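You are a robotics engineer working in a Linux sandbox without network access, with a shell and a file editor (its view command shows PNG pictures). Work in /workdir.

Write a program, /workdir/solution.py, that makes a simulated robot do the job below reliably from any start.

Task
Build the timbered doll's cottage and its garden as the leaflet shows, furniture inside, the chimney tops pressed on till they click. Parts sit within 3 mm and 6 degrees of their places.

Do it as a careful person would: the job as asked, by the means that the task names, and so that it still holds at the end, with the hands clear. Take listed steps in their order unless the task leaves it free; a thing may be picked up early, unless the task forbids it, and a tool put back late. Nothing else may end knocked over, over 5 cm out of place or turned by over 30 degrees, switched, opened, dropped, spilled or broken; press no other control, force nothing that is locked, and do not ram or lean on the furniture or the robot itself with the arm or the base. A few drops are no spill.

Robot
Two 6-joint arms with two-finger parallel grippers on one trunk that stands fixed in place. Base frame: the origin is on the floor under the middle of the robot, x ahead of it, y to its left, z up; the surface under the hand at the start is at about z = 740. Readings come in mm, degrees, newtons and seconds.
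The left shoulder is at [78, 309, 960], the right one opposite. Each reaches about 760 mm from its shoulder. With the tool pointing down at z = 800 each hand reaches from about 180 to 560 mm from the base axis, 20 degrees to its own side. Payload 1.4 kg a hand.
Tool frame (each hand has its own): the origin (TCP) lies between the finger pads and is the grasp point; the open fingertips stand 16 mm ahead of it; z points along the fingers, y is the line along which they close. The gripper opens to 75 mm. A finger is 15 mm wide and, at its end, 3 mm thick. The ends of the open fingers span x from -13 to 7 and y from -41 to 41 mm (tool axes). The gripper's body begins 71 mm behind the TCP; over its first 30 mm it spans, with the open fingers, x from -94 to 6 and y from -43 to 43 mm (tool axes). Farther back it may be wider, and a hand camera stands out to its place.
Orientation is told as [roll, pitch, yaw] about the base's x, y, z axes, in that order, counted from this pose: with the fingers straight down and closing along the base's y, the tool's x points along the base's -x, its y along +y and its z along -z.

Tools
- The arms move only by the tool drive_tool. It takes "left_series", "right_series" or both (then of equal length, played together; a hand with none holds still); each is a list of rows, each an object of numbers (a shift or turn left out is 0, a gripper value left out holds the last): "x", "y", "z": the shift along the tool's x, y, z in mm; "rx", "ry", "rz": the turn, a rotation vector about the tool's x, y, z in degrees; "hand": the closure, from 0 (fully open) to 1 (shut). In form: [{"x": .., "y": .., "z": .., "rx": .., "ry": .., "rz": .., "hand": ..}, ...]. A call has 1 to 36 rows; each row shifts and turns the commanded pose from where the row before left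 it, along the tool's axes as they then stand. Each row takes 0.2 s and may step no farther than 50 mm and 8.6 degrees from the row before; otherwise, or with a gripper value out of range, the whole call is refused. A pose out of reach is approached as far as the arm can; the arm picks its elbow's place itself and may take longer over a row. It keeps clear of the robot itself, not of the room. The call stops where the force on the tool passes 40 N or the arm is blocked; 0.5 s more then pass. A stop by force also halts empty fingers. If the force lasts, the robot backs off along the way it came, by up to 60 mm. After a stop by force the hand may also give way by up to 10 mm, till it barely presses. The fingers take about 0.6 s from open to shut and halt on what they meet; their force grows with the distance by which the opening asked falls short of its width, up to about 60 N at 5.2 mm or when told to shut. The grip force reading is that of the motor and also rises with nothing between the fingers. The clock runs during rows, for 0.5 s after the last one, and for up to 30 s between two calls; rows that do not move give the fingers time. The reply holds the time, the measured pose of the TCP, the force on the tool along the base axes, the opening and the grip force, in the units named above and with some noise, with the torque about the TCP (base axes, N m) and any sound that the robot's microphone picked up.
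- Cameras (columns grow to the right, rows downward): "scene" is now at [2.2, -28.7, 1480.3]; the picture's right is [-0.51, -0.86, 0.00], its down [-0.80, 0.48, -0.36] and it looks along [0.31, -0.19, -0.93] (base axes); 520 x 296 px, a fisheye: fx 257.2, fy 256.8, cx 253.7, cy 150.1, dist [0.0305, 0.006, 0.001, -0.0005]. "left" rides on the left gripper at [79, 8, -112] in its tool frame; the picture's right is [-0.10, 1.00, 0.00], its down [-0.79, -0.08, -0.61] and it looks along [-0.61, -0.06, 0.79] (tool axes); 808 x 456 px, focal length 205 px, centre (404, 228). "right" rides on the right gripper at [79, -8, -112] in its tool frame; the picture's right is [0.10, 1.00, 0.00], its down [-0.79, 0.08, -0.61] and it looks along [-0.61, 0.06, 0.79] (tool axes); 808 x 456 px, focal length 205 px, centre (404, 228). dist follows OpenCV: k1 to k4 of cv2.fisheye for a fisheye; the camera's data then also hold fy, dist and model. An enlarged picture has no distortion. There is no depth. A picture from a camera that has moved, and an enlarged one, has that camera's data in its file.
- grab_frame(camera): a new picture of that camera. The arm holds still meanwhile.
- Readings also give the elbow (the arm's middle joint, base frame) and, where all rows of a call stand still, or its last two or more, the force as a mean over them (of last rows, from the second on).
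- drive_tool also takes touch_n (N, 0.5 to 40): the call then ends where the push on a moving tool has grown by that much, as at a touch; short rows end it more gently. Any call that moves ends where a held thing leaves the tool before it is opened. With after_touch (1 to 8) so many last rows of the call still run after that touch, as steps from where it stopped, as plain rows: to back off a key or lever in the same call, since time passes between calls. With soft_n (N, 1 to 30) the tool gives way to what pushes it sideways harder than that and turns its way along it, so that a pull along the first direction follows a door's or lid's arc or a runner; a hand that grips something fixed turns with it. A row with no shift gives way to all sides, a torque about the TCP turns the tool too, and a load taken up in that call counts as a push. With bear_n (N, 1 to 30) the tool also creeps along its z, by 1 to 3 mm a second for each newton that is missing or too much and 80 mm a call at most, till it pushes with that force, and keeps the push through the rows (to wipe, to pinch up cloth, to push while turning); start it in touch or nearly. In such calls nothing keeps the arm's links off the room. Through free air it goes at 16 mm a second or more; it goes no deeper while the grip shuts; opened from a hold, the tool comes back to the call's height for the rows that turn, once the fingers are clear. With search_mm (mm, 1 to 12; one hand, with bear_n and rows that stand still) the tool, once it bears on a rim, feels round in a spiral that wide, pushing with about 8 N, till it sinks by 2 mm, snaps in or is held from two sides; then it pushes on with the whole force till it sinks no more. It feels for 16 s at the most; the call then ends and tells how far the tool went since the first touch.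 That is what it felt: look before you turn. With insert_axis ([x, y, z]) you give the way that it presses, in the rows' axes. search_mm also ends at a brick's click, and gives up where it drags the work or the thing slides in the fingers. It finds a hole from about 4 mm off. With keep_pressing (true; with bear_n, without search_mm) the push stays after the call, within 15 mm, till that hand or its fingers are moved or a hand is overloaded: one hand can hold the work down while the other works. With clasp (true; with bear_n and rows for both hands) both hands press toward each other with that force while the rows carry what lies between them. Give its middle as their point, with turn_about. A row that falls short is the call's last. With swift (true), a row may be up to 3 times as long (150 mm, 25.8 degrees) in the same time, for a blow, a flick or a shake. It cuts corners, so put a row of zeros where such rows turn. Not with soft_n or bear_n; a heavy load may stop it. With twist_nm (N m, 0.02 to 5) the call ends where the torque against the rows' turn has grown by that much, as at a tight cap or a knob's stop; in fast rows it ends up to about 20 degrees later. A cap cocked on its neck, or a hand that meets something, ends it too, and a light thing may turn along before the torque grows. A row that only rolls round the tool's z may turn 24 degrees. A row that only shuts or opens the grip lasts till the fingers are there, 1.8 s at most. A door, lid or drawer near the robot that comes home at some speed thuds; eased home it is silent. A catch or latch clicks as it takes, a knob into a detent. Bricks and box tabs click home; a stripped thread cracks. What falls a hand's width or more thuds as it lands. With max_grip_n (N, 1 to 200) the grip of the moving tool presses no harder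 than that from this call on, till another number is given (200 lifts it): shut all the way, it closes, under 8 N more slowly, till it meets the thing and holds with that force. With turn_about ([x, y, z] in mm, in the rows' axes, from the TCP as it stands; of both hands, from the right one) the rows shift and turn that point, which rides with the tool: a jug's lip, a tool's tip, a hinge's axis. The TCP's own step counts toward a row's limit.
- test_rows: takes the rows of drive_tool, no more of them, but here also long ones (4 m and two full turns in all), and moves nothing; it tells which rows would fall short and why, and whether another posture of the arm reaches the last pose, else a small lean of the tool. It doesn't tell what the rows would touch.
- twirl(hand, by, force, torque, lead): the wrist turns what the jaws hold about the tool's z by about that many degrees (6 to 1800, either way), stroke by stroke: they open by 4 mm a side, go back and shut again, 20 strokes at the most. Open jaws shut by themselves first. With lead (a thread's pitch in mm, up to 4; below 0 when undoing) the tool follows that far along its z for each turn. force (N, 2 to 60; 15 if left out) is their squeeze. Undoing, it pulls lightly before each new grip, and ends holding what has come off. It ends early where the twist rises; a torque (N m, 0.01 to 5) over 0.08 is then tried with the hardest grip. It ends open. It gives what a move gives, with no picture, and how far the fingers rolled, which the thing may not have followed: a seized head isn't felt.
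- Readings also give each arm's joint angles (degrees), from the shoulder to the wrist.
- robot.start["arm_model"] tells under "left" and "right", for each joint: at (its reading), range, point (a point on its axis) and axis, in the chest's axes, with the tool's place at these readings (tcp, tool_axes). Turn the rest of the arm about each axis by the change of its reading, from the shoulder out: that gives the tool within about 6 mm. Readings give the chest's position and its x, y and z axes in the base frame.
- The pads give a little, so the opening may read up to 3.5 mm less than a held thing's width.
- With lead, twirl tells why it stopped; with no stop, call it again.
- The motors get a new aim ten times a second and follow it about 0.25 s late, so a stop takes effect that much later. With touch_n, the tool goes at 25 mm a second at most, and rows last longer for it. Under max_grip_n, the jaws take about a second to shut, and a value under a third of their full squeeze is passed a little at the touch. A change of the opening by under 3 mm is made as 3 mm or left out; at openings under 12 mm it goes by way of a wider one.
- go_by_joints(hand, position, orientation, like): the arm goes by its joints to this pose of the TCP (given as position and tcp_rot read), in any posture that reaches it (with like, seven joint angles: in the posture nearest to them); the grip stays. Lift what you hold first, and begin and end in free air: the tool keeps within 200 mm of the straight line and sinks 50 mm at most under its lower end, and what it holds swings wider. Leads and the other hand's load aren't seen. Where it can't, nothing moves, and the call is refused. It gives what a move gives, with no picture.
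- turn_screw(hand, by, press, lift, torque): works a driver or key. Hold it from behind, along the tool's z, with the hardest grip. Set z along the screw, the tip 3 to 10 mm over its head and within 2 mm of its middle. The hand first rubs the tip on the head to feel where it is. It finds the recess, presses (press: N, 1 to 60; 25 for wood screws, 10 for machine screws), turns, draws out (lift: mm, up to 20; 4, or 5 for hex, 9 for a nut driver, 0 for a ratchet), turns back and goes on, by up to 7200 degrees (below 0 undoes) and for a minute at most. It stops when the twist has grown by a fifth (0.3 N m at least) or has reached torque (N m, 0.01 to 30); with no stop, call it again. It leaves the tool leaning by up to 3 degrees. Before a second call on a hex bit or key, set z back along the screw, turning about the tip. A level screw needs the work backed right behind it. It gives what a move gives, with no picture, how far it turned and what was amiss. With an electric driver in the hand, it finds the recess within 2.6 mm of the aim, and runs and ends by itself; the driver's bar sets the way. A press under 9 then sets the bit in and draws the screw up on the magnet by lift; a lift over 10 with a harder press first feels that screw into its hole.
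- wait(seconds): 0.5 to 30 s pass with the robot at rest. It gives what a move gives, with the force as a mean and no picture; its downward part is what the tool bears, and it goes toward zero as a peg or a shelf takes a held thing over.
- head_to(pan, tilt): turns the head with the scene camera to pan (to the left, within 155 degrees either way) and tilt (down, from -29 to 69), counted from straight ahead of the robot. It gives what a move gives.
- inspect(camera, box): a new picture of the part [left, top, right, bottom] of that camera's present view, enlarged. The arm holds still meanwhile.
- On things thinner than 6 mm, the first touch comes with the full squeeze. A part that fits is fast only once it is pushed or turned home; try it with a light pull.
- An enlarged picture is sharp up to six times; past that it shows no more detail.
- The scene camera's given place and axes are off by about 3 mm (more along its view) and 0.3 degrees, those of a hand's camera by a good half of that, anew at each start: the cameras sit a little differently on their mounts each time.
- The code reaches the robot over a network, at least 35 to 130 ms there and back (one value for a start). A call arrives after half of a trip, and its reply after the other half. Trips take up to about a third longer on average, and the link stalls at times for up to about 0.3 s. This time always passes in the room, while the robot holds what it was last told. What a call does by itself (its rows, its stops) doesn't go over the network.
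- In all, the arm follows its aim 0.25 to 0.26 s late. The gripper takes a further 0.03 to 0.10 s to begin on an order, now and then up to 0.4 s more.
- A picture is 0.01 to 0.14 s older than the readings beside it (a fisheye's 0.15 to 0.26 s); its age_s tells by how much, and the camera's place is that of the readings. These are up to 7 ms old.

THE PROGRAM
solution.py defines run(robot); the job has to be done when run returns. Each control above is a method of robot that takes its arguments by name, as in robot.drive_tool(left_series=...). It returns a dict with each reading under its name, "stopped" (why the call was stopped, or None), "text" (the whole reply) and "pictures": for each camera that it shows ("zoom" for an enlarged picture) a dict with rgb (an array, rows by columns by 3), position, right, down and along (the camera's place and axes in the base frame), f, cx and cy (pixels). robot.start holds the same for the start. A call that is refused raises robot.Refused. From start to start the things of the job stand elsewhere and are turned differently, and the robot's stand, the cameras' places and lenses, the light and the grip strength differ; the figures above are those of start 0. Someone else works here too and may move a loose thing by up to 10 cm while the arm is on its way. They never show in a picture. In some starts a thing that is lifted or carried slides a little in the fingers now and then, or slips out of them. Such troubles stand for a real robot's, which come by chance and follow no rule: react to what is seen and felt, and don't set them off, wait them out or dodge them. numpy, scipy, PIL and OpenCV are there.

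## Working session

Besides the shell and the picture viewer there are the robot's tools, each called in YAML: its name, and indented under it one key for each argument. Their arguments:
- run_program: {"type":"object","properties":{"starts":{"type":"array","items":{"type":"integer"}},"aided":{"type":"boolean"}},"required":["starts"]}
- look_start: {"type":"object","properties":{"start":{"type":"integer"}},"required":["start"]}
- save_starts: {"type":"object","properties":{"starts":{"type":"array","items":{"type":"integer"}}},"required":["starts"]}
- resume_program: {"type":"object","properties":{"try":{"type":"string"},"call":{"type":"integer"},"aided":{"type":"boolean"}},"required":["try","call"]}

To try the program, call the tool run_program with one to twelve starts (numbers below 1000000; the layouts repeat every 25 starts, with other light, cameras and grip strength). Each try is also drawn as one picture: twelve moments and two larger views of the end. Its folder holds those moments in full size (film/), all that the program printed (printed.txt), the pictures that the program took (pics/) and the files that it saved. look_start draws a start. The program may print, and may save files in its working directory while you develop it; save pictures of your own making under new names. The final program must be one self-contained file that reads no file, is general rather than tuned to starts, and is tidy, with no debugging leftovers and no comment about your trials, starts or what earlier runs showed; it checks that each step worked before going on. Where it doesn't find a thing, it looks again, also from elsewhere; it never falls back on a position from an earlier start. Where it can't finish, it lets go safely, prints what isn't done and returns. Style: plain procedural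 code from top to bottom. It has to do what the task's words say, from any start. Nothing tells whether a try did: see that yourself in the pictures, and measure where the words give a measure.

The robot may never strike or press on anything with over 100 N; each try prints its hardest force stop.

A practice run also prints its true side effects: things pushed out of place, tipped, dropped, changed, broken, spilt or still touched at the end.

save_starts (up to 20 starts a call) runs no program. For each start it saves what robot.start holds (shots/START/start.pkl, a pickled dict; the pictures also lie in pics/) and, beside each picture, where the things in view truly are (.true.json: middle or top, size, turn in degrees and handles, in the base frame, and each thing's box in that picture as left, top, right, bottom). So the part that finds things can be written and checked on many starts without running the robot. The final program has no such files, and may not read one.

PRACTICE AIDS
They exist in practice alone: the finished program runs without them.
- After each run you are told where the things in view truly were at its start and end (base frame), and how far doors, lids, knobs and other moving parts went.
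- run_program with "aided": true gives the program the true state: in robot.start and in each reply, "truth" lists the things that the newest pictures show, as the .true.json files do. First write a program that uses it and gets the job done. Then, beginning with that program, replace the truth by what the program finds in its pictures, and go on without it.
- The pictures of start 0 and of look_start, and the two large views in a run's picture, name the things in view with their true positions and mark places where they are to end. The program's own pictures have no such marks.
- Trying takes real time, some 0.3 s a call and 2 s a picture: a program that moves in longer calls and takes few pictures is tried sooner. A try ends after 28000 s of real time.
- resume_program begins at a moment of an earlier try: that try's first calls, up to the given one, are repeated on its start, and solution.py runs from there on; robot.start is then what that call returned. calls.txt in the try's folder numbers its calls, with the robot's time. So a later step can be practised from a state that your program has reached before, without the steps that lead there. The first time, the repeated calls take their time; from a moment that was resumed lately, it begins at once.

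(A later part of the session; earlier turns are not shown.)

```bash
cd /workdir && cat src/y_run.py && grep -n "stack\|pressed\|roof\|chimney" runs/057_start45/log.txt | tail -80
```

```text
# ---------------------------------------------------------------------------
# The job
# ---------------------------------------------------------------------------

def new_job(robot):
    job = {"robot": robot, "arms": {hand: make_arm(robot.start, hand) for hand in HANDS}, "parts": [], "clicks": 0,
           "dice": np.random.default_rng(0), "eye": np.eye(4), "kit": pose((520, 0, 749))}
    holders = list(HOLDERS)
    for name, goal, depth in STEPS:
        holder = next((holder for holder in holders if holder[0] == name), None)
        job["parts"].append({"kind": name, "goal": goal, "depth": depth, "hand": None, "done": False,
                             "seen at": np.zeros(3), "examined": True, "doubted": False, "clicked": False, "tried": [], "rounds": 0,
                             "T": flat_pose(*holders.pop(holders.index(holder))[1:3]) if holder else None})
    for arm, side in zip(job["arms"].values(), (1, -1)):
        arm["kit"] = inverse(job["kit"])
        arm["park"] = solve_joints(arm, pose((200, 420 * side, 980), turn(Z, 30 * side) @ DOWN))[0]
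    return job


def get_bearings(job):
    """Finds the kit and learns the arms' errors; tells whether the kit was found."""
    for hand, arm in job["arms"].items():
        drive(job, hand, eased(arm, arm["q"], arm["park"], 70))
    if not any(find_kit(job, pan) for pan in (0, -15, 15)):
        return False
    for hand in HANDS:
        calibrate_mount(job, hand)
        attempt(job, calibrate_arm, hand)
        attempt(job, park, hand)
    DEBUG_save(job, "calibrated")
    return True


def recover(job):
    """After a mishap: notes what has slipped from the fingers and frees the hands."""
    for hand, arm in job["arms"].items():
        if arm["held"] and not holds(job, arm["held"]):
            note_free(job, arm["held"], None)
        if room_around(job, hand) < 8:
            get_clear(job, hand)


def attempt(job, step, *arguments):
    """Does a step and returns its result; after a mishap it frees the hands and returns None."""
    try:
        return step(job, *arguments)
    except (Mishap, job["robot"].Refused, ValueError) as mishap:
        DEBUG_trace(mishap)
        print(f"{step.__name__}: {mishap}")
    if step is not recover:
        attempt(job, recover)
    return None


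def advance(job, part):
    """Does the next thing for a part; returns False if there is nothing that can be done."""
    if not part["hand"] and part["T"] is None:
        return survey(job, [part], part["seen at"])
    if not part["hand"] and not part["examined"]:
        examine(job, part)
        part["done"] = is_home(job, part)
    elif needs_pressing(job, part):
        press_home(job, part)
    else:
        leg = next_leg(job, part)
        DEBUG_leg(job, part, leg)
        if leg is None:
            return False
        {"take": take, "table": set_down, "hand": hand_over, "goal": fit_in}[leg["to"]](job, part, leg)
    return True


def put_away(job, part):
    """Puts a held part down wherever there is room for it; if need be, just as it hangs from the fingers."""
    kind, arm, ground = KINDS[part["kind"]], job["arms"][part["hand"]], ground_of(job)
    grounds, hanging = widened(ground), pose(R=DOWN) @ part["in hand"]
    hanging = shifted(hanging, (3 - apply(hanging, kind["skin"])[:, 2].min(initial=-16)) * Z)
    for rests, slants in ((rests_of(kind), SQUARE), (rests_of(kind), PUTTING_SLANTS), ([hanging], SQUARE)):
        legs = [some_of(stances(arm, held_grip(part), variants(kind, place), 40, grounds, slants), 0)
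                for place in resting_places(job, kind, ground, rests)]
        for leg in sorted(legs, key=lambda leg: leg["cost"]):
            if np.isfinite(leg["cost"]) and arm_fits(job, part, part["hand"], leg["tool"]):
                DEBUG(part["kind"], "table (put away)")
                return set_down(job, part, leg, blindly=True)


def free_hand(job, part):
    for _ in range(4):
        if part["hand"]:
            attempt(job, put_away, part)


def build_in(job, part):
    """Works at a part till it is in its place. Where it is stuck, it puts the part down and looks anew."""
    dead_ends = failures = legs = 0
    for _ in range(30):
        went_on = attempt(job, advance, part)
        dead_ends += went_on is False
        failures = 0 if went_on else failures + 1
        legs = legs + 1 if part["hand"] else 0
        if part is not next_part(job) or dead_ends > 3:
            break
        if part["hand"] and (went_on is False or failures > 1 or legs > 5):
            attempt(job, put_away, part)
        elif went_on is False:
            part["examined"] = False
            if dead_ends > 1 and part["T"] is not None and apply(part["T"], KINDS[part["kind"]]["skin"])[:, 2].min() < LAWN_Z + 2:
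                attempt(job, nudge, part)
    free_hand(job, part)


def next_part(job):
    """The first part that is still to do. One that has long been stuck lets the others of its stage go first."""
    return min((part for part in job["parts"] if not part["done"]), default=None,
               key=lambda part: (STAGES.get(part["kind"], 0), part["rounds"] // 2))


def build(job):
    attempt(job, survey, missing_parts(job), (0, 500))
    DEBUG_save(job, "surveyed")
    while (part := next_part(job)) and part["rounds"] < 4:
        build_in(job, part)
        part["rounds"] += 1
        DEBUG_save(job, part["kind"])
        if part["hand"]:
            break
    for part in job["parts"]:
        free_hand(job, part)
    for hand in HANDS * 2:
        attempt(job, park, hand)


def run(robot):
    job = new_job(robot)
    if attempt(job, get_bearings):
        build(job)
    left = [part["kind"] for part in job["parts"] if not part["done"]]
    print("Not done: " + ", ".join(left) if left else "The cottage and its garden are built.")
43:  71    found chimney [-230.02 -177.94   -0.8 ] [ 0. -0.  1.] -51
47:  75    found roof [ -42.99 -370.11   -0.27] [-0. -0.  1.] 147
427: 660    examined roof 2 (np.float64(0.2089774535978874), np.float64(0.42607881982324997))
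428: 660 roof take right w8.0 tilt 10 lean 0 skew 0 total 1.5 at [ -43. -370.   -0.] then goal tilt 10 lean 0 cost 1.0 sunk 6
434: 671 roof goal  tilt 10 lean 0 cost 1.0 sunk 6
457: 704 SAVED roof clock 1327 real 1722 cpu 261
461: 711    examined chimney 2 (np.float64(1.15805311576622), np.float64(0.35196224369714774))
462: 711 chimney take right w22.0 tilt 30 lean 0 skew 0 total 1.2 at [-230. -178.    0.] then goal tilt 30 lean 0 cost 0.4 sunk 8.6
467: 721 chimney goal  tilt 30 lean 0 cost 0.4 sunk 8.6
482: 743 SAVED chimney clock 1404 real 1820 cpu 275
532: 828    pressed 2 [ 0.37  0.21 -0.  ] give [0.19 0.08 0.47] bias [ 1.06 -5.99] F [2.5 1.4 3.7] 0
533: 829    pressed 4 [ 1.13  0.3  -0.09] give [0.39 0.17 0.94] bias [ 0.27 -6.2 ] F [-2.9 -0.1  5.2] 0
534: 830    pressed 6 [ 1.41  0.47 -0.  ] give [0.58 0.26 1.42] bias [-0.72 -6.53] F [2.7 1.5 9. ] 0
536: 831    pressed 8 [ 1.44  0.53 -0.7 ] give [0.79 0.35 1.89] bias [-0.72 -6.9 ] F [ 2.5  1.5 12. ] 1
537: 832    pressed 5 [ 1.03  0.36 -1.19] give [0.5  0.22 1.18] bias [-1.44 -7.15] F [-1.7  0.1  6.9] 1
538: 833    pressed 3 [ 0.82  0.27 -1.4 ] give [0.3  0.13 0.71] bias [-2.02 -7.34] F [1.  0.9 6.1] 1
539: 834    pressed 2 [ 0.64  0.1  -1.5 ] give [0.2  0.09 0.47] bias [-2.46 -7.41] F [1.6 0.7 5.3] 1
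540: 835    pressed 1 [ 0.23  0.19 -1.41] give [0.1  0.04 0.24] bias [-2.62 -7.54] F [3.1 2.2 3.6] 1
541: 840    stack roof 0.81 ['0.93', '0.96'] [-0.25 -0.02  0.56] [-0.02  0.39 -0.28]
542: 840    stack chimney 0.71 ['0.93', '0.96'] [-0.12  0.36  0.46] [  0.56   0.09 179.26]
543: 845    stack roof 0.81 ['0.92', '0.96'] [-0.36 -0.02  0.66] [-0.02  0.53 -0.24]
544: 845    stack chimney 0.60 ['0.92', '0.96'] [-0.21  0.13  0.55] [  0.74  -0.12 179.1 ]
585: 904    pressed 2 [-0.02 -0.08 -0.  ] give [0.16 0.21 0.5 ] bias [-2.72  1.04] F [-0.8 -0.8  3.6] 1
586: 905    pressed 4 [ 0.5  -0.03 -0.  ] give [0.33 0.42 0.99] bias [-3.07  1.07] F [-3.7 -1.7  4.9] 1
587: 906    pressed 6 [0.82 0.21 0.  ] give [0.5  0.63 1.49] bias [-3.65  0.92] F [-1.3 -0.8  7.2] 1
588: 907    pressed 8 [ 1.23  0.16 -0.  ] give [0.67 0.83 1.98] bias [-3.65  0.81] F [ 2.2 -1.8 10.8] 1
589: 908    pressed 10 [ 1.61  0.17 -0.  ] give [0.84 1.04 2.48] bias [-3.65  0.68] F [ 0.3 -0.5 12.7] 1
591: 909    pressed 12 [ 1.68  0.32 -0.  ] give [1.   1.24 2.96] bias [-3.65  0.46] F [-1.3 -0.9 13.9] 2
592: 910    pressed 9 [ 1.76  0.59 -0.2 ] give [0.75 0.94 2.23] bias [-3.65  0.05] F [ 1.4 -1.2 12.6] 2
593: 911    pressed 6 [ 1.38  0.49 -0.9 ] give [0.51 0.63 1.49] bias [-4.61 -0.29] F [ 2.6 -0.2 11. ] 2
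594: 912    pressed 3 [ 1.05  0.87 -1.02] give [0.25 0.32 0.75] bias [-5.35 -0.9 ] F [3.5 0.3 5.9] 2
595: 913    pressed 2 [ 0.78  0.82 -1.25] give [0.17 0.21 0.5 ] bias [-5.9  -1.48] F [3.6 0.5 6.3] 2
596: 914    pressed 1 [ 0.7   0.79 -1.49] give [0.09 0.11 0.25] bias [-6.39 -2.03] F [-0.3 -1.1  4. ] 2
597: 919    stack roof 0.77 ['0.82', '0.93'] [0.58 2.05 0.74] [ 0.27  0.23 -0.18]
598: 919    stack chimney 0.69 ['0.82', '0.93'] [0.68 1.73 0.24] [  0.01   0.61 177.85]
599: 920    pressed 2 [ 0.05  1.87 -0.  ] give [0.17 0.21 0.5 ] bias [-6.43 -3.34] F [4.2 0.9 6.6] 2
600: 921    pressed 2 [ 0.05  1.6  -0.  ] give [0.18 0.21 0.5 ] bias [-6.46 -4.46] F [3.9 0.6 6.6] 2
601: 922    pressed 2 [ 0.05  1.57 -0.  ] give [0.18 0.22 0.5 ] bias [-6.5  -5.55] F [ 2.4 -0.2  4.8] 2
602: 923    pressed 2 [ 0.19  1.28 -0.  ] give [0.18 0.22 0.5 ] bias [-6.63 -6.45] F [3.8 0.7 5.2] 2
603: 924    pressed 2 [ 0.31  0.92 -0.  ] give [0.18 0.22 0.5 ] bias [-6.85 -7.09] F [3.6 2.1 5.8] 2
604: 925    pressed 2 [ 0.23  0.93 -0.  ] give [0.18 0.22 0.5 ] bias [-7.01 -7.74] F [3.  1.1 5.9] 2
605: 927    stack roof 0.77 ['0.83', '0.93'] [0.7  2.   0.67] [ 0.35  0.13 -0.21]
606: 927    stack chimney 0.69 ['0.83', '0.93'] [0.71 1.44 0.18] [  0.11   0.29 177.92]
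607: 928    pressed 2 [-0.3   1.08  0.11] give [0.18 0.22 0.5 ] bias [-6.8 -8.5] F [2.8 1.2 6.2] 2
608: 929    pressed 2 [-0.3   1.    0.11] give [0.18 0.22 0.5 ] bias [-6.59 -9.2 ] F [3.2 1.1 5.8] 2
609: 930    pressed 2 [-0.21  0.57  0.1 ] give [0.18 0.22 0.5 ] bias [-6.44 -9.59] F [3.5 1.  5.1] 2
610: 931    pressed 2 [-0.21  0.57  0.1 ] give [0.18 0.22 0.5 ] bias [-6.3  -9.99] F [3.3 1.4 5.5] 2
611: 932    pressed 2 [-0.18  0.5  -0.  ] give [0.18 0.22 0.5 ] bias [ -6.17 -10.34] F [2.3 1.1 4.7] 2
612: 933    pressed 2 [-0.16  0.35 -0.  ] give [0.18 0.22 0.5 ] bias [ -6.07 -10.59] F [3.1 1.1 5.8] 2
613: 935    stack roof 0.75 ['0.84', '0.94'] [0.79 1.54 0.58] [ 0.38  0.1  -0.23]
614: 935    stack chimney 0.70 ['0.84', '0.94'] [0.74 0.64 0.12] [  0.16  -0.05 177.95]
615: 940    stack roof 0.79 ['0.85', '0.93'] [0.78 1.43 0.72] [ 0.27  0.12 -0.25]
616: 940    stack chimney 0.74 ['0.85', '0.93'] [0.57 0.81 0.51] [ -0.02   0.49 178.64]
```

```bash
cd /workdir && cat src/b_kit.py && ls runs/057_start45 runs/057_start45/dbg | head -150
```

```text
# ---------------------------------------------------------------------------
# The kit. Its frame lies on the mat under the middle of the cottage, x to the
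# back, y to the left. A part's frame lies in the middle of its underside.
# ---------------------------------------------------------------------------

GRASS, PINE, STONE, OAK = (103, 130, 60), (178, 142, 92), (172, 161, 137), (91, 64, 43)
MAT, EARTH, BRASS, PLASTER = (139, 116, 92), (113, 92, 68), (155, 108, 32), (262, 248, 214)
BEAM, RED, GLASS, BRICK = (98, 71, 48), (180, 87, 65), (110, 130, 140), (183, 105, 75)
SLATE, TILE, PINK, CLAY = (119, 119, 122), (188, 102, 74), (216, 151, 151), (203, 121, 79)
LEAF, BARK, CASK, BLUE = (90, 123, 67), (84, 58, 39), (150, 104, 64), (80, 96, 124)
WHITE, CAP, SOOT, STEEL = (225, 210, 184), (163, 150, 127), (58, 50, 42), (85, 85, 82)
TABLE, HOLLOW = (215, 203, 180), (110, 65, 42)
MASK = (-1, -1, -1)  # the colour of what pictures are not asked about

TABLE_Z, LAWN_Z, POST_Z = -9.0, 13.6, 71.6
LOFT_Z = POST_Z + 5
ROOF_Z = 71.6
STUB_Z = ROOF_Z + 69.4
CAP_Z = STUB_Z + 24
MAT_BOX = (-254.0, 65.7, -389.6, 389.6)
TABLE_FRONT = -290.0


def lathe(profile, colour):
    """A turned shape from pairs of radius and height. Where its cones meet, they show an edge only in outline."""
    cones = [cone(0, 0, a[0], b[0], a[1], b[1], colour) for a, b in zip(profile, profile[1:])]
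    for lower, upper, (_, z) in zip(cones, cones[1:], profile[1:]):
        joints = [[edge for edge in piece["edges"] if edge[0][2] == edge[1][2] == z] for piece in (lower, upper)]
        for piece in (lower, upper):
            piece["edges"] = [edge for edge in piece["edges"] if not edge[0][2] == edge[1][2] == z]
        for a, b, *sides, _ in joints[0]:
            twin = min(joints[1], key=lambda edge: np.linalg.norm(edge[0] + edge[1] - a - b))
            lower["edges"].append((a, b, *(min(pair, key=lambda side: abs(side[2])) for pair in (sides, twin[2:4])), True))
    return cones


def prism(outline, x0, x1, colour):
    return solid([(x, y, z) for x in (x0, x1) for y, z in outline], colour)


def painted(y0, y1, z0, z1, colour):
    return block(-2.1, 2.1, y0, y1, z0, z1, colour)


def foot(dx, dy, inset, height, colour):
    """The bevelled lower end of a part."""
    return solid([(a * (dx / 2 - less), b * (dy / 2 - less), z) for a in (-1, 1) for b in (-1, 1)
                  for less, z in ((inset, 0), (0, height))], colour)


def wall_solids(length, studs=(), sill=True):
    end = length / 2 - 3.5
    return ([box(0, 0, 4, length, 2, 57.6, PLASTER), foot(4, length, 1, 2, PLASTER), painted(-end, end, 52, 56, BEAM)]
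            + [painted(-end, end, z, z + 4, BEAM) for z in (2, 16) if sill]
            + [painted(y - 1.9, y + 1.9, 6, 52, BEAM) for y in studs])


def gable_solids():
    return [prism([(-41, 8), (41, 8), (0, 49)], -2, 2, PLASTER), box(0, 0, 4, 60, 1, 8, PLASTER), foot(4, 60, 0.6, 1, PLASTER),
            painted(-14, 14, 30.8, 34, BEAM), painted(-37, 37, 8, 11.4, BEAM)]


def fence_solids():
    outline = [(-2.05, 10), (2.05, 10), (-2.05, 25.8), (2.05, 25.8), (0, 28.8)]
    return ([box(0, 0, 4, 62, 1, 10, WHITE), foot(4, 62, 0.6, 1, WHITE), box(0, 0, 3, 60, 18.8, 21.3, WHITE)]
            + [prism([(7.03 * k + y, z) for y, z in outline], -2, 2, WHITE) for k in range(-4, 5)])


def loft_solids():
    solids = [box(0, 0, 96, 156, 0, 5, PINE), box(0, 0, 40, 5, 5, 29, PLASTER)] + frame(0, 33, 22, 38, 3, 3, 5, 8, BLUE)
    for y in (-70, 70):
        solids += [box(0, y + s * 3.95, 61.2, 3.1, 5, 13, OAK) for s in (-1, 1)]
        solids += [solid([(s * x, y + dy, z) for dy in (-5.5, 5.5)
                          for x, z in ((30.6, 5), (45, 5), (45, 7.5), (39.5, 13), (30.6, 13))], OAK) for s in (-1, 1)]
    return solids


def roof_solids():
    slabs = [solid([(s * x, y, z) for y in (-82, 82) for x, z in ((57.4, 2.4), (55, 0), (0, 59.6), (0, 54.8))], SLATE)
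             for s in (-1, 1)]
    peg = [(a * w, b * w - 48, z) for a in (-1, 1) for b in (-1, 1) for w, z in ((5, 69.4), (5, 76), (3.8, 78))]
    return slabs + [box(0, 0, 8, 163.2, 55.6, 68, TILE), box(0, -48, 20, 22, 49.6, 69.4, BRICK), solid(peg, PINE)]


def chimney_solids():
    pegs = [cone(0, y, 2.5, r, z0, z1, PINE, 12) for y in (-10, 10) for r, z0, z1 in ((2.5, 24, 29.4), (1.5, 29.4, 31))]
    return [box(0, 0, 20, 22, 0, 20, BRICK), box(0, 0, 22, 34, 20, 24, CAP)] + pegs


def post_solids():
    solids = []
    for sx in (-1, 1):
        for sy in (-1, 1):
            pieces = ((-2.5, 6, -2.5, 6), (-6, -2.5, 2.5, 6), (2.5, 6, -6, -2.5), (-6, -2.5, -6, -2.5))
            solids += [block(sx * (40 + a), sx * (40 + b), sy * (70 + c), sy * (70 + d), LAWN_Z, POST_Z, OAK)
                       for a, b, c, d in pieces]
            solids.append(disc(sx * 40, sy * 70, 2, POST_Z, POST_Z + 4, BRASS, 12))
        solids += [box(x, sx * 20, dx, dy, LAWN_Z, POST_Z, OAK)
                   for x, dx, dy in ((-44.25, 3.5, 12), (-40, 5, 5), (-35.75, 3.5, 12))]
    return solids


def garden_solids():
    z = LAWN_Z
    return ([box(-28, 0, 170, 250, 0, z - 0.1, GRASS), box(0, 0, 80, 140, z - 0.1, z, PINE),
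             block(-112, -44, -11, 11, z - 0.1, z, STONE)]
            + frame(15, 28, 20, 44, 3, 3, z, z + 4, OAK) + frame(0, -41, 38, 18, 3, 3, z, z + 4, STONE)
            + [wall for y in (-52.1, 52.1) for wall in frame(-100, y, 4.6, 63.5, 3.7, 4.25, z, z + 7.9, STONE)]
            + ring(-36, -103, 10.9, 14.2, z, z + 4, STONE) + ring(-28, 106.2, 3.9, 8.4, z, z + 11.6, EARTH))


def holder_solids(x, y, length, height):
    end = length / 2 + 7
    return ([box(x + s * 5.3, y, 5.8, 2 * end, 0, height, PINE) for s in (-1, 1)]
            + [box(x, y + s * (end - 3), 4.8, 6, 0, height, PINE) for s in (-1, 1)])


def kind(solids, faces, turns=(0, 180)):
    """A kind of part. Faces are what the pads may take: the axis they close along and a box.

    Turns are those about z that leave it the same; a turned part has none listed.
    """
    size = np.ptp(np.concatenate([s["points"] for s in solids]), axis=0).max()
    form = shape(solids, np.clip(size / 35, 0.6, 1.5))
    volumes = [ConvexHull(s["points"]).volume for s in solids]
    return {"shape": form, "skin": skin(solids, max(2.5, size / 25)), "size": size, "turns": turns, "grips": {},
            "centre": (form["points"].min(0) + form["points"].max(0)) / 2,
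            "middle": np.average([s["points"].mean(0) for s in solids], 0, volumes),
            "faces": [(axis, np.reshape(b, (3, 2))) for axis, b in faces]}


def wall_kind(solids, length):
    return kind(solids, [(axis, (-2, 2, -length / 2, length / 2, 0, 57.6)) for axis in (0, 2)])


KINDS = {
    "stair": kind([block(-9, 9, 6 * k - 21, 21, 7 * k, 7 * k + 7, PINE) for k in range(7)],
                  [(0, (-9, 9, -21, 21, 0, 49)), (1, (-9, 9, 15, 21, 42, 49)), (1, (-9, 9, -21, 21, 0, 7)),
                   (2, (-9, 9, 15, 21, 0, 49))], (0,)),
    "fireplace": kind([box(0, 0, 36, 16, 0, 22.5, BRICK), box(0, 0, 36.4, 16.4, 22.5, 26.3, OAK),
                       box(0, 0, 24, 16, 26.3, 46, BRICK), box(0, 0, 20, 16.2, 3.7, 19, SOOT)],
                      [(1, (-12, 12, -8, 8, 0, 46)), (0, (-12, 12, -8, 8, 26.3, 46)), (0, (-18, 18, -8, 8, 0, 26.3)),
                       (2, (-12, 12, -8, 8, 0, 46))]),
    "side wall": wall_kind(wall_solids(74, (-12, 12)), 74),
    "long wall": wall_kind(wall_solids(134, (-48, -24, 0, 24, 48)), 134),
    "door": wall_kind(wall_solids(34, sill=False) + [painted(-11, 11, 0, 46.1, RED)], 34),
    "window": wall_kind(wall_solids(44) + [painted(-8.4, 8.4, 26.6, 43, GLASS)], 44),
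    "loft": kind(loft_solids(), [(1, (-20, 20, -2.5, 2.5, 5, 29)), (0, (-20, 20, -2.5, 2.5, 5, 29)),
                                 (2, (-48, 48, -60, 60, 0, 5))], (0,)),
    "cot": kind([block(-10, 10, -18, 15.6, 0, 8, OAK), block(-10, 10, 15.6, 18, 0, 17, OAK),
                 block(-6.8, 6.8, 7.4, 14.7, 8, 11.5, WHITE), block(-9.4, 9.4, -17.3, 6, 8, 11.7, PINK)],
                [(0, (-10, 10, -18, 18, 0, 10)), (1, (-10, 10, -18, 18, 0, 8)), (1, (-10, 10, 15.6, 18, 10, 17)),
                 (2, (-9, 9, -17, 6, 0, 11.7))], (0,)),
    "gable": kind(gable_solids(), [(0, (-2, 2, -41, 41, 0, 49)), (1, (-2, 2, -30, 30, 0, 8)), (2, (-2, 2, -3, 3, 0, 49))]),
    "roof": kind(roof_solids(), [(0, (-4, 4, -37, 81, 56, 68)), (1, (-5, 5, -53, -43, 69.4, 76)),
                                 (1, (-10, 10, -59, -37, 52, 69.4)), (0, (-10, 10, -59, -37, 52, 69.4))], (0,)),
    "chimney": kind(chimney_solids(), [(0, (-11, 11, -17, 17, 10, 24)), (1, (-11, 11, -17, 17, 10, 24)),
                                       (0, (-10, 10, -11, 11, 0, 20)), (1, (-10, 10, -11, 11, 0, 20)),
                                       (2, (-10, 10, -6, 6, 0, 24))]),
    "pot": kind(lathe([(6, 0), (6, 2), (5.5, 3), (5.25, 12), (6, 13), (6, 15)], CLAY)
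                + [disc(0, 0, 4, 15, 15.1, SOOT), disc(0, 0, 3.05, -0.05, 0, HOLLOW)],
                [(0, (-6, 6, -1, 1, 0, 15)), (2, (-6, 6, -6, 6, 0, 15))], ()),
    "barrel": kind(lathe([(9.3, 0), (10.6, 8.7), (10.6, 16.3), (9.3, 25)], CASK),
                   [(0, (-10.6, 10.6, -1, 1, 5, 20)), (2, (-9, 9, -9, 9, 0, 25))], ()),
    "tree": kind(lathe([(1.9, 0), (3.5, 2.5), (3.5, 36.5)], BARK)
                 + lathe([(5, 36.5), (13.1, 41.5), (16.1, 53), (13.2, 64.5), (4.9, 70.6)], LEAF),
                 [(0, (-3.5, 3.5, -1, 1, 3, 36)), (0, (-16.1, 16.1, -1, 1, 48, 58))], ()),
    "fence": kind(fence_solids(), [(0, (-2, 2, -31, 31, 0, 27)), (1, (-2, 2, -31, 31, 1, 10)), (2, (-2, 2, -29, 29, 0, 28.8))]),
}

# The leaflet's steps in order: the kind of part, its place, and how deep it is sunk into what takes it.
STEPS = [
    ("stair", flat_pose(15, 28, LAWN_Z), 4), ("fireplace", flat_pose(0, -41, LAWN_Z), 4),
    ("long wall", flat_pose(40, 0, LAWN_Z), 58),
    ("side wall", flat_pose(0, -70, LAWN_Z, 90), 58), ("side wall", flat_pose(0, 70, LAWN_Z, 90), 58),
    ("door", flat_pose(-40, 0, LAWN_Z), 58),
    ("window", flat_pose(-40, -45, LAWN_Z), 58), ("window", flat_pose(-40, 45, LAWN_Z), 58),
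    ("loft", flat_pose(0, 0, POST_Z), 4),
    ("cot", flat_pose(0, 33, LOFT_Z), 3),
    ("gable", flat_pose(0, 70, LOFT_Z, 90), 8), ("gable", flat_pose(0, -70, LOFT_Z, 90), 8),
    ("roof", flat_pose(0, 0, ROOF_Z), 6),
    ("chimney", flat_pose(0, -48, STUB_Z), 8.6),
    ("pot", flat_pose(0, -38, CAP_Z), 7), ("pot", flat_pose(0, -58, CAP_Z), 7),
    ("barrel", flat_pose(-36, -103, LAWN_Z), 4), ("tree", flat_pose(-28, 106.2, LAWN_Z), 11.6),
    ("fence", flat_pose(-100, 52.1, LAWN_Z), 8), ("fence", flat_pose(-100, -52.1, LAWN_Z), 8),
]
# A stage cannot be begun before those below it are finished; the ground floor is stage 0.
STAGES = {"loft": 1, "cot": 2, "gable": 2, "roof": 3, "chimney": 4, "pot": 5, "barrel": 6, "tree": 6, "fence": 6}
BEARERS = {"cot": "loft", "gable": "loft", "chimney": "roof", "pot": "chimney"}

# The holders that are fixed to the mat: what they are made for, their place, the slot's length and depth.
HOLDERS = [("long wall", 33.6, 232, 134, 13), ("side wall", -70.4, 200, 74, 13), ("side wall", -18.4, 200, 74, 13),
           ("door", -18.4, 320, 34, 13), ("window", -70.4, 320, 44, 13), ("window", -122.4, 182, 44, 13),
           ("gable", -126.4, -215, 60, 7.8), ("gable", -74.4, -215, 60, 7.8),
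           ("fence", -156.4, 55, 62, 9.8), ("fence", -156.4, -55, 62, 9.8)]

FIXED = ([(shape(solids), np.eye(4)) for solids in
          [garden_solids(), post_solids(), [block(*MAT_BOX, TABLE_Z, 0, MAT)],
           [box(-216.5, 45, 20, 20, 0, 14, PINE), disc(-216.5, 45, 4, 14, 14.1, OAK)]]
          + [holder_solids(*holder[1:]) for holder in HOLDERS]])


# ---------------------------------------------------------------------------
# The robot's own shape
# ---------------------------------------------------------------------------

# Sections of a finger: z, its rear edge and its thickness. The front edge is straight.
FINGER = [(16, -5, 1.9), (8, -13, 3.2), (-4, -23.5, 5.2), (-16, -33.5, 8.5), (-30, -47.5, 14.5),
          (-42, -62, 19.5), (-52, -90, 23.5), (-62, -94, 23.5)]
FINGER_FRONT = 6.3


def finger_solids(side, colour, grow=0.0):
    sections = [[(x, side * y, z + grow) for x in (rear - grow, FINGER_FRONT + grow) for y in (-grow, thick + grow)]
                for z, rear, thick in FINGER]
    return [solid(a + b, colour) for a, b in zip(sections, sections[1:])] + [
        block(-94, FINGER_FRONT, 0, side * 24, -70, -62, colour)]


PALM = [block(-96, 7, -44, 44, -84, -61, MASK), disc(-44, 0, 31, -175, -84, MASK, 12),
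        block(-96, -72, -16, 16, -105, -84, MASK), block(-15, 75, -14, 14, -126, -114, MASK),
        block(70, 102, -23, 23, -135, -102, MASK)]
LINKS = [block(-42, 42, -45, 45, 85, 309, MASK), block(-55, 55, -45, 45, -45, 292, MASK),
         block(-88, 35, -42, 42, -38, 106, MASK)]
WRIST = np.array([-44, 0, -166.3])

FINGER_SHAPES = [shape(finger_solids(side, STEEL)[:-1]) for side in (-1, 1)]
FINGER_MASKS = [shape(finger_solids(side, MASK, 0.7), 50) for side in (-1, 1)]
PALM_MASK, LINK_MASKS = shape(PALM, 50), [shape([link], 50) for link in LINKS]
FINGER_SKIN = np.r_[skin(finger_solids(1, MASK)[:3], 2.5), skin(finger_solids(1, MASK)[3:], 7)]
PALM_SKIN, LINK_SKINS = skin(PALM, 16), [skin([link], 40) for link in LINKS]
HAND_CORNERS = np.array([[x, side * y, z, 1] for side in (-1, 1) for x, y, z in
                         ((6, 4, 16), (-5, 4, 16), (-94, 40, -58), (100, 22, -104), (-44, 45, -200))])
# What the robot keeps clear of itself: the hulls of the fingers, the palm, and the camera with some room.
FINGER_HULL = skin([solid(np.concatenate([piece["points"] for piece in finger_solids(1, MASK)]), MASK)], 9) + 0.01 * Y
HAND_HULL = np.r_[FINGER_HULL, FINGER_HULL * [1, -1, 1], skin(PALM[:-1] + [block(62, 110, -31, 31, -143, -94, MASK)], 18)]
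HULL_OPENS = np.outer(np.sign(HAND_HULL[:, 1]) * (np.arange(len(HAND_HULL)) < 2 * len(FINGER_HULL)), Y / 2)
FINGER_SWEEP = np.concatenate([skin(finger_solids(1, MASK)[k:k + 2], spacing) for k, spacing in ((0, 3.5), (2, 7), (4, 11))])
FINGER_SWEEP[:, 1] += np.where(FINGER_SWEEP[:, 1] > 0.5, 3, 0.1)
FINGER_SWEEP = np.r_[FINGER_SWEEP, FINGER_SWEEP * [1, -1, 1]]
PALM_SWEEP = np.r_[PALM_SKIN, skin(PALM, 40) - 35 * Z]
HAND_OUTLINE = np.array([(x, side * y, z) for side in (-1, 1) for z in (16, 10, 4, -3, -10, -18, -27, -38, -50, -62)
                         for x in np.linspace(np.interp(z, *np.array(FINGER)[::-1, :2].T), FINGER_FRONT, 3)
                         for y in (0.1, 6 + np.interp(z, *np.array(FINGER)[::-1, ::2].T))]
                        + [(x, y, z) for x, z in ((-96, -84), (-75, -175), (7, -84), (102, -102), (102, -135), (60, -114)) for y in (-20, 20)])

# Where the arms must not go: the table, the leaning leaflet behind the mat, and the room's right side.
# Parts may lie before the leaflet's ends, so only a hand that takes them may go there.
EASEL = [solid([(x, y, z) for y in (-half, half) for x, z in ((front, TABLE_Z), (240, 270), (400, 270), (400, TABLE_Z))], MASK)
         for half, front in ((170, 78), (290, 145), (290, 78))]
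LEAFLET, AROUND_LEAFLET = shape(EASEL[:2], 999), shape(EASEL[2:], 999)
ROOM = shape([block(TABLE_FRONT, 900, -900, 900, -200, TABLE_Z, MASK), block(-900, 900, -900, -665, -200, 900, MASK)] + EASEL[:2], 999)
# The robot's platform, the mast of its head and the feet of its arms, in the base frame.
TRUNK, TRUNK_MASK = (shape([block(-300, 160 + more, -420, 420, 785, 856 + more, MASK), block(-300, 130, -420, 420, 500, 785, MASK),
                            block(-300, 40, -70, 70, 842, 1600, MASK)] + [disc(60, y, 48, 842, 985, MASK, 12) for y in (-300, 300)], 999)
                     for more in (0, 12))
runs/057_start45:
calls.txt
dbg
film
film.png
job1012.pkl
job1031.pkl
job1070.pkl
job1080.pkl
job1100.pkl
job1111.pkl
job112.pkl
job1130.pkl
job129.pkl
job157.pkl
job174.pkl
job214.pkl
job224.pkl
job246.pkl
job258.pkl
job282.pkl
job293.pkl
job327.pkl
job338.pkl
job364.pkl
job374.pkl
job414.pkl
job426.pkl
job447.pkl
job46.pkl
job467.pkl
job486.pkl
job502.pkl
job529.pkl
job563.pkl
job574.pkl
job612.pkl
job623.pkl
job652.pkl
job671.pkl
job704.pkl
job721.pkl
job743.pkl
job766.pkl
job795.pkl
job827.pkl
job846.pkl
job863.pkl
job903.pkl
job941.pkl
job959.pkl
job96.pkl
log.txt
moves.txt
pics
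printed.txt
solution.py

runs/057_start45/dbg:
0051_stair_found.pkl
0052_fireplace_found.pkl
0056_loft_found.pkl
0057_barrel_found.pkl
0063_cot_found.pkl
0064_pot_found.pkl
0071_chimney_found.pkl
0075_roof_found.pkl
0088_tree_found.pkl
0096_pot_found.pkl
0103_stair_examined.pkl
0108_stair_take.pkl
0121_stair_held.pkl
0139_stair_held.pkl
0146_stair_held.pkl
0151_stair_held.pkl
0156_stair_placed.pkl
0164_fireplace_examined.pkl
0169_fireplace_take.pkl
0182_fireplace_held.pkl
0190_fireplace_held.pkl
0198_fireplace_held.pkl
0204_fireplace_held.pkl
0207_fireplace_held.pkl
0213_fireplace_placed.pkl
0219_longwall_take.pkl
0231_longwall_held.pkl
0235_longwall_held.pkl
0238_longwall_held.pkl
0245_longwall_placed.pkl
0252_sidewall_take.pkl
0266_sidewall_held.pkl
0271_sidewall_held.pkl
0274_sidewall_held.pkl
0281_sidewall_placed.pkl
0287_sidewall_take.pkl
0301_sidewall_held.pkl
0306_sidewall_held.pkl
0309_sidewall_held.pkl
0316_sidewall_held.pkl
0319_sidewall_held.pkl
0326_sidewall_placed.pkl
0332_door_take.pkl
0346_door_held.pkl
0353_door_held.pkl
0356_door_held.pkl
0363_door_placed.pkl
0369_window_take.pkl
0382_window_held.pkl
0390_window_held.pkl
0395_window_held.pkl
0403_window_held.pkl
0406_window_held.pkl
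0413_window_placed.pkl
0420_window_take.pkl
0433_window_held.pkl
0436_window_held.pkl
0439_window_held.pkl
0446_window_placed.pkl
0454_loft_examined.pkl
0460_loft_take.pkl
0474_loft_held.pkl
0477_loft_held.pkl
0480_loft_held.pkl
0485_loft_placed.pkl
0493_cot_examined.pkl
0498_cot_take.pkl
0506_cot_held.pkl
0519_cot_examined.pkl
0524_cot_take.pkl
0538_cot_held.pkl
0548_cot_held.pkl
0553_cot_held.pkl
0557_cot_held.pkl
0562_cot_placed.pkl
0568_gable_take.pkl
0582_gable_held.pkl
0590_gable_held.pkl
0598_gable_held.pkl
0603_gable_held.pkl
0606_gable_held.pkl
0611_gable_placed.pkl
0617_gable_take.pkl
0630_gable_held.pkl
0637_gable_held.pkl
0643_gable_held.pkl
0646_gable_held.pkl
0651_gable_placed.pkl
0660_roof_examined.pkl
0665_roof_take.pkl
0679_roof_held.pkl
```

```bash
cd /workdir && sed -n 425,460p runs/057_start45/log.txt; sed -n 616,760p runs/057_start45/log.txt; ls runs/057_start45/dbg | tail -50 | tr '\n' ' '; cat runs/057_start45/printed.txt | head
```

```text
 660        42902 q 1.69 shown 1.69 found 0.66 [ -42.9  -369.86   -0.19] [0.   0.01 1.  ] -33
 660        45104 q 1.78 shown 1.60 found 0.78 [ -43.03 -370.09    0.04] [-0. -0.  1.] 147
 660    examined roof 2 (np.float64(0.2089774535978874), np.float64(0.42607881982324997))
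 660 roof take right w8.0 tilt 10 lean 0 skew 0 total 1.5 at [ -43. -370.   -0.] then goal tilt 10 lean 0 cost 1.0 sunk 6
 665    last look 0.86 [-0.32 -0.42  0.52] [-0.24  0.3  -0.35]
 667    close_on [-2.27 -3.5  -0.35] [ 0.06  0.16 -0.53]
 668    close_on [ 0.68 -2.27  2.63] [ 0.08 -0.29 -0.45]
 669    close_on [ 0.12  0.16 -1.78] [ 0.19 -0.17 -0.27]
 670    grip 7.3 8.0 49.6
 671 roof goal  tilt 10 lean 0 cost 1.0 sunk 6
 671 SAVED held clock 1268 real 1638 cpu 252
 679    held 0.70 ['0.85', '0.96'] [ 0.01 -0.15 -0.36] [-0.1   0.11 -0.07] sd [0.17 0.15 0.3 ]
 680    hover 1.24 0.87
 681    hover 2.14 -3.54
 682    hover 1.71 -1.15
 683    hover 1.68 1.65
 684    hover 1.31 -0.67
 685    hover 1.42 0.15
 687    held 0.74 ['0.86', '0.95'] [-0.15  0.13 -0.01] [ 0.02 -0.01 -0.09] sd [0.17 0.15 0.32]
 687    aligned 1.46 0.17
 688    hover 1.51 -1.19
 689    hover 2.07 1.71
 690    hover 1.93 0.75
 691    hover 1.26 0.76
 692    hover 1.07 1.12
 693    hover 0.94 -0.96
 695    held 0.73 ['0.86', '0.96'] [-0.3  -0.01  0.1 ] [-0.02  0.07  0.06] sd [0.17 0.15 0.32]
 695    aligned 0.92 -0.93
 696    lowered to 6 errors 0.52 0.15 [1.  0.9 4.3]
 698    held 0.75 ['0.86', '0.95'] [0.28 0.51 0.66] [0.13 0.12 0.05] sd [0.17 0.15 0.33]
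 698    entered 0.50 0.74
 703    placed 0.83 off 0.61 angle 0.22 [-0.09  0.14  0.59]
 704 SAVED roof clock 1327 real 1722 cpu 261
 711        1701 q 1.01 shown 1.85 found 0.86 [-230.27 -178.33    0.27] [0. 0. 1.] -51
 711        1701 q 1.01 shown 1.85 found 0.86 [-230.27 -178.33    0.27] [0. 0. 1.] -51
 711        1708 q 1.01 shown 1.85 found 0.76 [-230.18 -178.24    0.22] [0. 0. 1.] -51
 940    stack chimney 0.74 ['0.85', '0.93'] [0.57 0.81 0.51] [ -0.02   0.49 178.64]
 941 SAVED pot clock 1763 real 2242 cpu 336
 948        1475 q 1.50 shown 1.76 found 0.77 [-75.35 272.96  25.09] [ 0. -0. -1.] 159
 948        1475 q 1.50 shown 1.85 found 0.77 [-75.46 272.94   0.09] [0. 0. 1.] 159
 948        1473 q 1.50 shown 1.82 found 0.77 [-75.42 272.95   0.11] [ 0. -0.  1.] -124
 948        1475 q 1.50 shown 1.80 found 0.72 [-75.33 272.95  25.03] [ 0.  0. -1.] -124
 948        1475 q 1.50 shown 1.82 found 0.77 [-75.45 272.97   0.09] [ 0. -0.  1.] -129
 948        1477 q 1.50 shown 1.80 found 0.72 [-75.33 272.96  25.03] [ 0.  0. -1.] -129
 948        1473 q 1.50 shown 1.89 found 0.70 [-75.42 273.1    0.09] [-0.01  0.    1.  ] -29
 948    examined barrel 2 (np.float64(3.9659276170983637), np.float64(8.367518798179157))
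 948 barrel take right w21.2 tilt 40 lean 0 skew 0 total 4.9 at [-75. 273.   0.] then goal tilt 40 lean 0 cost 2.4 sunk 4
 954    last look 0.67 [ 0.09  0.21 -0.09] [-0.02 -0.05  0.2 ]
 956    close_on [-0.9  -1.75  0.43] [-0.52  0.29 -0.33]
 957    close_on [ 0.23 -0.2   0.8 ] [-0.33  0.14 -0.31]
 958    grip 19.6 21.2 49.4
 959 barrel goal  tilt 40 lean 0 cost 2.4 sunk 4
 959 SAVED held clock 1805 real 2286 cpu 343
 969    searched in hand 0.46 -> 0.46 (np.float64(0.04970608960081797), np.float64(0.8709532244817149))
 969    held 0.46 ['0.70', '0.64'] [ 0.33 -0.86  0.18] [-0.84  1.08 -0.96] sd [0.2  0.22 0.16]
 970    hover 2.65 0.50
 971    hover 2.08 0.22
 972    hover 2.13 -0.01
 973    hover 2.15 -0.60
 974    hover 2.23 -1.48
 975    hover 1.69 1.00
 977    held 0.40 ['0.69', '0.65'] [-0.85  0.73  0.13] [0.32 0.   0.05] sd [0.22 0.26 0.18]
 977    aligned 0.93 1.13
 978    hover 1.70 -0.32
 979    hover 0.20 0.03
 983    searched in hand 0.31 -> 0.11 (np.float64(1.7924672738387193), np.float64(9.507438345261303))
 983    held 0.31 ['0.67', '0.67'] [-0.17 -0.06 -0.43] [0.08 0.09 0.02] sd [0.22 0.31 0.2 ]
 983    aligned 0.12 -0.40
 984    lowered to 4 errors 3.62 3.37 [-0.2 -0.3  5. ]
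 986    held 0.32 ['0.68', '0.64'] [0.57 0.24 0.47] [ 0.16 -1.09 -0.05] sd [0.25 0.29 0.21]
 986    entered 4.18 3.83
 987    hover 1.43 0.75
 988    hover 2.37 1.19
 989    hover 1.73 -0.29
 990    hover 1.67 -0.40
 991    hover 1.84 -0.36
 992    hover 0.45 0.41
 994    held 0.32 ['0.69', '0.63'] [ 0.28 -0.16 -0.71] [-0.3  -0.19  0.07] sd [0.22 0.36 0.22]
 994    aligned 0.75 -0.31
 995    lowered to 4 errors 5.19 4.48 [-2.4 -0.9  5.9]
 997    held 0.35 ['0.62', '0.63'] [-0.57 -0.05  0.74] [ 0.23  0.01 -0.12] sd [0.22 0.27 0.21]
 997    entered 4.63 5.22
 998    hover 1.92 -0.76
 999    hover 0.93 0.30
1000    hover 1.96 -0.70
1001    hover 0.30 -0.80
1003    held 0.30 ['0.64', '0.63'] [ 0.09  0.21 -0.41] [-0.09 -0.02 -0.02] sd [0.26 0.29 0.21]
1003    aligned 0.21 -1.21
1004    lowered to 4 errors 0.18 -0.05 [-2.1  0.1  5.3]
1006    held 0.56 ['0.68', '0.61'] [-0.24 -0.04  0.15] [ 0.13 -0.05  0.02] sd [0.33 0.29 0.22]
1006    entered 0.33 0.10
1011    placed 0.78 off 0.78 angle 0.03 [0.64 0.38 0.23]
1012 SAVED barrel clock 1897 real 2426 cpu 365
1019        3256 q 1.62 shown 1.77 found 0.60 [-259.67  -39.68    2.73] [-0.97  0.09  0.24] 87
1019        -2276 q -1.14 shown 1.85 found 0.02 [-231.9    21.86   20.35] [-0.96 -0.09 -0.27] 85
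1019        3219 q 1.60 shown 1.75 found 0.59 [-259.75  -39.75    2.96] [ 0.78 -0.58  0.24] -42
1019        -2312 q -1.16 shown 1.92 found 0.02 [-232.24   22.4    19.52] [ 0.79  0.58 -0.21] -38
1019        3305 q 1.64 shown 1.78 found 0.60 [-259.47  -39.6     2.13] [-0.95  0.19  0.25] 105
1019    examined tree 2 (np.float64(0.557527685422793), np.float64(0.21955671873110744))
1019 tree take left w32.2 tilt 26 lean 0 skew 0 total 4.8 at [-260.  -40.    3.] then goal tilt 50 lean 0 cost 0.9 sunk 11.6
1025    last look 0.46 [-0.74 -1.04  0.2 ] [ 0.87 -0.38 -0.04]
1027    close_on [ 1.79 -0.3   0.63] [ 0.13 -0.39  0.48]
1028    close_on [ 1.29 -0.64  1.04] [-0.04 -0.23  0.07]
1029    close_on [ 0.21  0.4  -0.46] [0.22 0.07 0.06]
1030    grip 30.0 32.2 50.2
1031 tree goal  tilt 50 lean 0 cost 0.9 sunk 11.6
1031 SAVED held clock 1942 real 2468 cpu 372
1039    held 0.82 ['0.74', '0.81'] [ 0.85 -1.22  1.76] [-0.45 -0.63  0.07] sd [0.66 0.43 0.27]
1040    hover 1.33 1.74
1041    hover 1.27 0.83
1042    hover 1.90 -1.96
1043    hover 1.67 3.78
1044    hover 1.20 -0.86
1045    hover 1.17 1.08
1047    held 0.82 ['0.75', '0.78'] [ 0.03 -0.59  0.42] [-0.   -0.25  0.17] sd [0.64 0.43 0.29]
1047    aligned 1.70 1.50
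1048    hover 5.35 -1.98
1049    hover 1.64 1.00
1050    hover 3.70 2.86
1051    hover 1.68 -0.09
1052    hover 1.28 -1.02
1053    hover 1.95 -1.26
1055    held 0.86 ['0.72', '0.78'] [-0.5  -0.39 -0.32] [-0.12  0.01 -0.03] sd [0.65 0.43 0.28]
1055    aligned 2.48 -1.57
1056    hover 1.71 2.50
1057    hover 1.33 1.16
1058    hover 0.63 -1.69
1060    held 0.87 ['0.77', '0.77'] [ 0.19  0.17 -0.51] [0.12 0.1  0.01] sd [0.63 0.42 0.28]
1060    aligned 0.76 -2.20
1061    lowered to 8 errors 1.62 -4.95 [-3.3 -0.5  3.5]
1063    held 0.76 ['0.67', '0.79'] [ 0.21 -1.1   1.35] [ 0.1  -0.34  0.13] sd [0.96 0.62 0.3 ]
1063    entered 0.51 -3.60
1064    lowered to 11.6 errors 0.23 -0.44 [-3.7 -0.3  4.6]
1069    placed 0.76 off 0.37 angle 0.32 [-0.34  0.03 -0.13]
1070 SAVED tree clock 2009 real 2541 cpu 381
1070 fence take right w4.0 tilt 0 lean 0 skew 0 total 0.8 at [-156.   55.    0.] then goal tilt 0 lean 0 cost 0.0 sunk 8
1076    last look 0.73 [ 0.14  0.15 -0.1 ] [ 0.2   0.17 -0.08]
1078    close_on [-0.05 -0.97  0.14] [ 0.12 -0.08  0.12]
1079    grip 3.1 4.0 49.9
1080 fence goal  tilt 0 lean 0 cost 0.0 sunk 8
1080 SAVED held clock 2033 real 2569 cpu 386
1087    held 0.79 ['0.64', '0.75'] [-0.44 -0.13 -0.01] [-0.08  0.37  0.26] sd [0.2  0.16 0.23]
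1088    hover 1.84 0.66
1089    hover 0.37 -0.17
1091    held 0.74 ['0.58', '0.69'] [-0.21  0.02  0.08] [-0.03  0.14 -0.14] sd [0.22 0.17 0.24]
1091    aligned 0.24 -0.10
1092    lowered to 8 errors 0.33 -0.02 [1.7 2.1 6.8]
1094    held 0.75 ['0.55', '0.67'] [ 0.65 -0.38  0.29] [-0.25 -0.76 -0.33] sd [0.24 0.2  0.25]
1094    entered 0.91 0.41
1099    placed 0.73 off 0.76 angle 0.68 [ 0.4  -0.47  0.44]
1100 SAVED fence clock 2066 real 2627 cpu 396
1100 fence take right w4.0 tilt 0 lean 0 skew 0 total 0.8 at [-156.  -55.    0.] then goal tilt 0 lean 0 cost 0.0 sunk 8
1106    last look 0.69 [ 0.15 -0.24 -0.03] [ 0.23 -0.03 -0.11]
1108    close_on [ 0.67  1.71 -0.51] [ 0.29  0.05 -0.15]
1109    close_on [0.17 0.48 0.61] [-0.15 -0.04 -0.17]
1110    grip 3.1 4.0 49.8
1111 fence goal  tilt 0 lean 0 cost 0.0 sunk 8
1111 SAVED held clock 2090 real 2647 cpu 400
1118    held 0.74 ['0.61', '0.75'] [-0.62 -0.02 -0.1 ] [-0.81  1.05  0.21] sd [0.19 0.17 0.22]
1119    hover 0.41 0.99
1121    held 0.75 ['0.63', '0.68'] [-0.16 -0.28 -0.44] [0.13 0.42 0.21] sd [0.22 0.19 0.25]
1121    aligned 0.45 0.63
1122    lowered to 8 errors 0.75 -0.36 [ 0.  -0.3  4.5]
1124    held 0.72 ['0.63', '0.68'] [-0.03  0.07  0.92] [-0.12 -0.76 -0.17] sd [0.21 0.2  0.24]
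1124    entered 0.65 0.51
1129    placed 0.78 off 0.79 angle 0.68 [-0.38 -0.61  0.32]
1130 SAVED fence clock 2119 real 2694 cpu 409
1132 END cpu 409 real 2697
0821_pot_take.pkl 0840_chimney_stack.pkl 0840_roof_stack.pkl 0845_chimney_stack.pkl 0845_roof_stack.pkl 0853_pot_examined.pkl 0859_pot_take.pkl 0870_pot_held.pkl 0874_pot_held.pkl 0882_pot_held.pkl 0885_pot_held.pkl 0892_pot_placed.pkl 0899_pot_take.pkl 0919_chimney_stack.pkl 0919_roof_stack.pkl 0927_chimney_stack.pkl 0927_roof_stack.pkl 0935_chimney_stack.pkl 0935_roof_stack.pkl 0940_chimney_stack.pkl 0940_roof_stack.pkl 0948_barrel_examined.pkl 0954_barrel_take.pkl 0969_barrel_held.pkl 0977_barrel_held.pkl 0983_barrel_held.pkl 0986_barrel_held.pkl 0994_barrel_held.pkl 0997_barrel_held.pkl 1003_barrel_held.pkl 1006_barrel_held.pkl 1011_barrel_placed.pkl 1019_tree_examined.pkl 1025_tree_take.pkl 1039_tree_held.pkl 1047_tree_held.pkl 1055_tree_held.pkl 1060_tree_held.pkl 1063_tree_held.pkl 1069_tree_placed.pkl 1076_fence_take.pkl 1087_fence_held.pkl 1091_fence_held.pkl 1094_fence_held.pkl 1099_fence_placed.pkl 1106_fence_take.pkl 1118_fence_held.pkl 1121_fence_held.pkl 1124_fence_held.pkl 1129_fence_placed.pkl left: []
```

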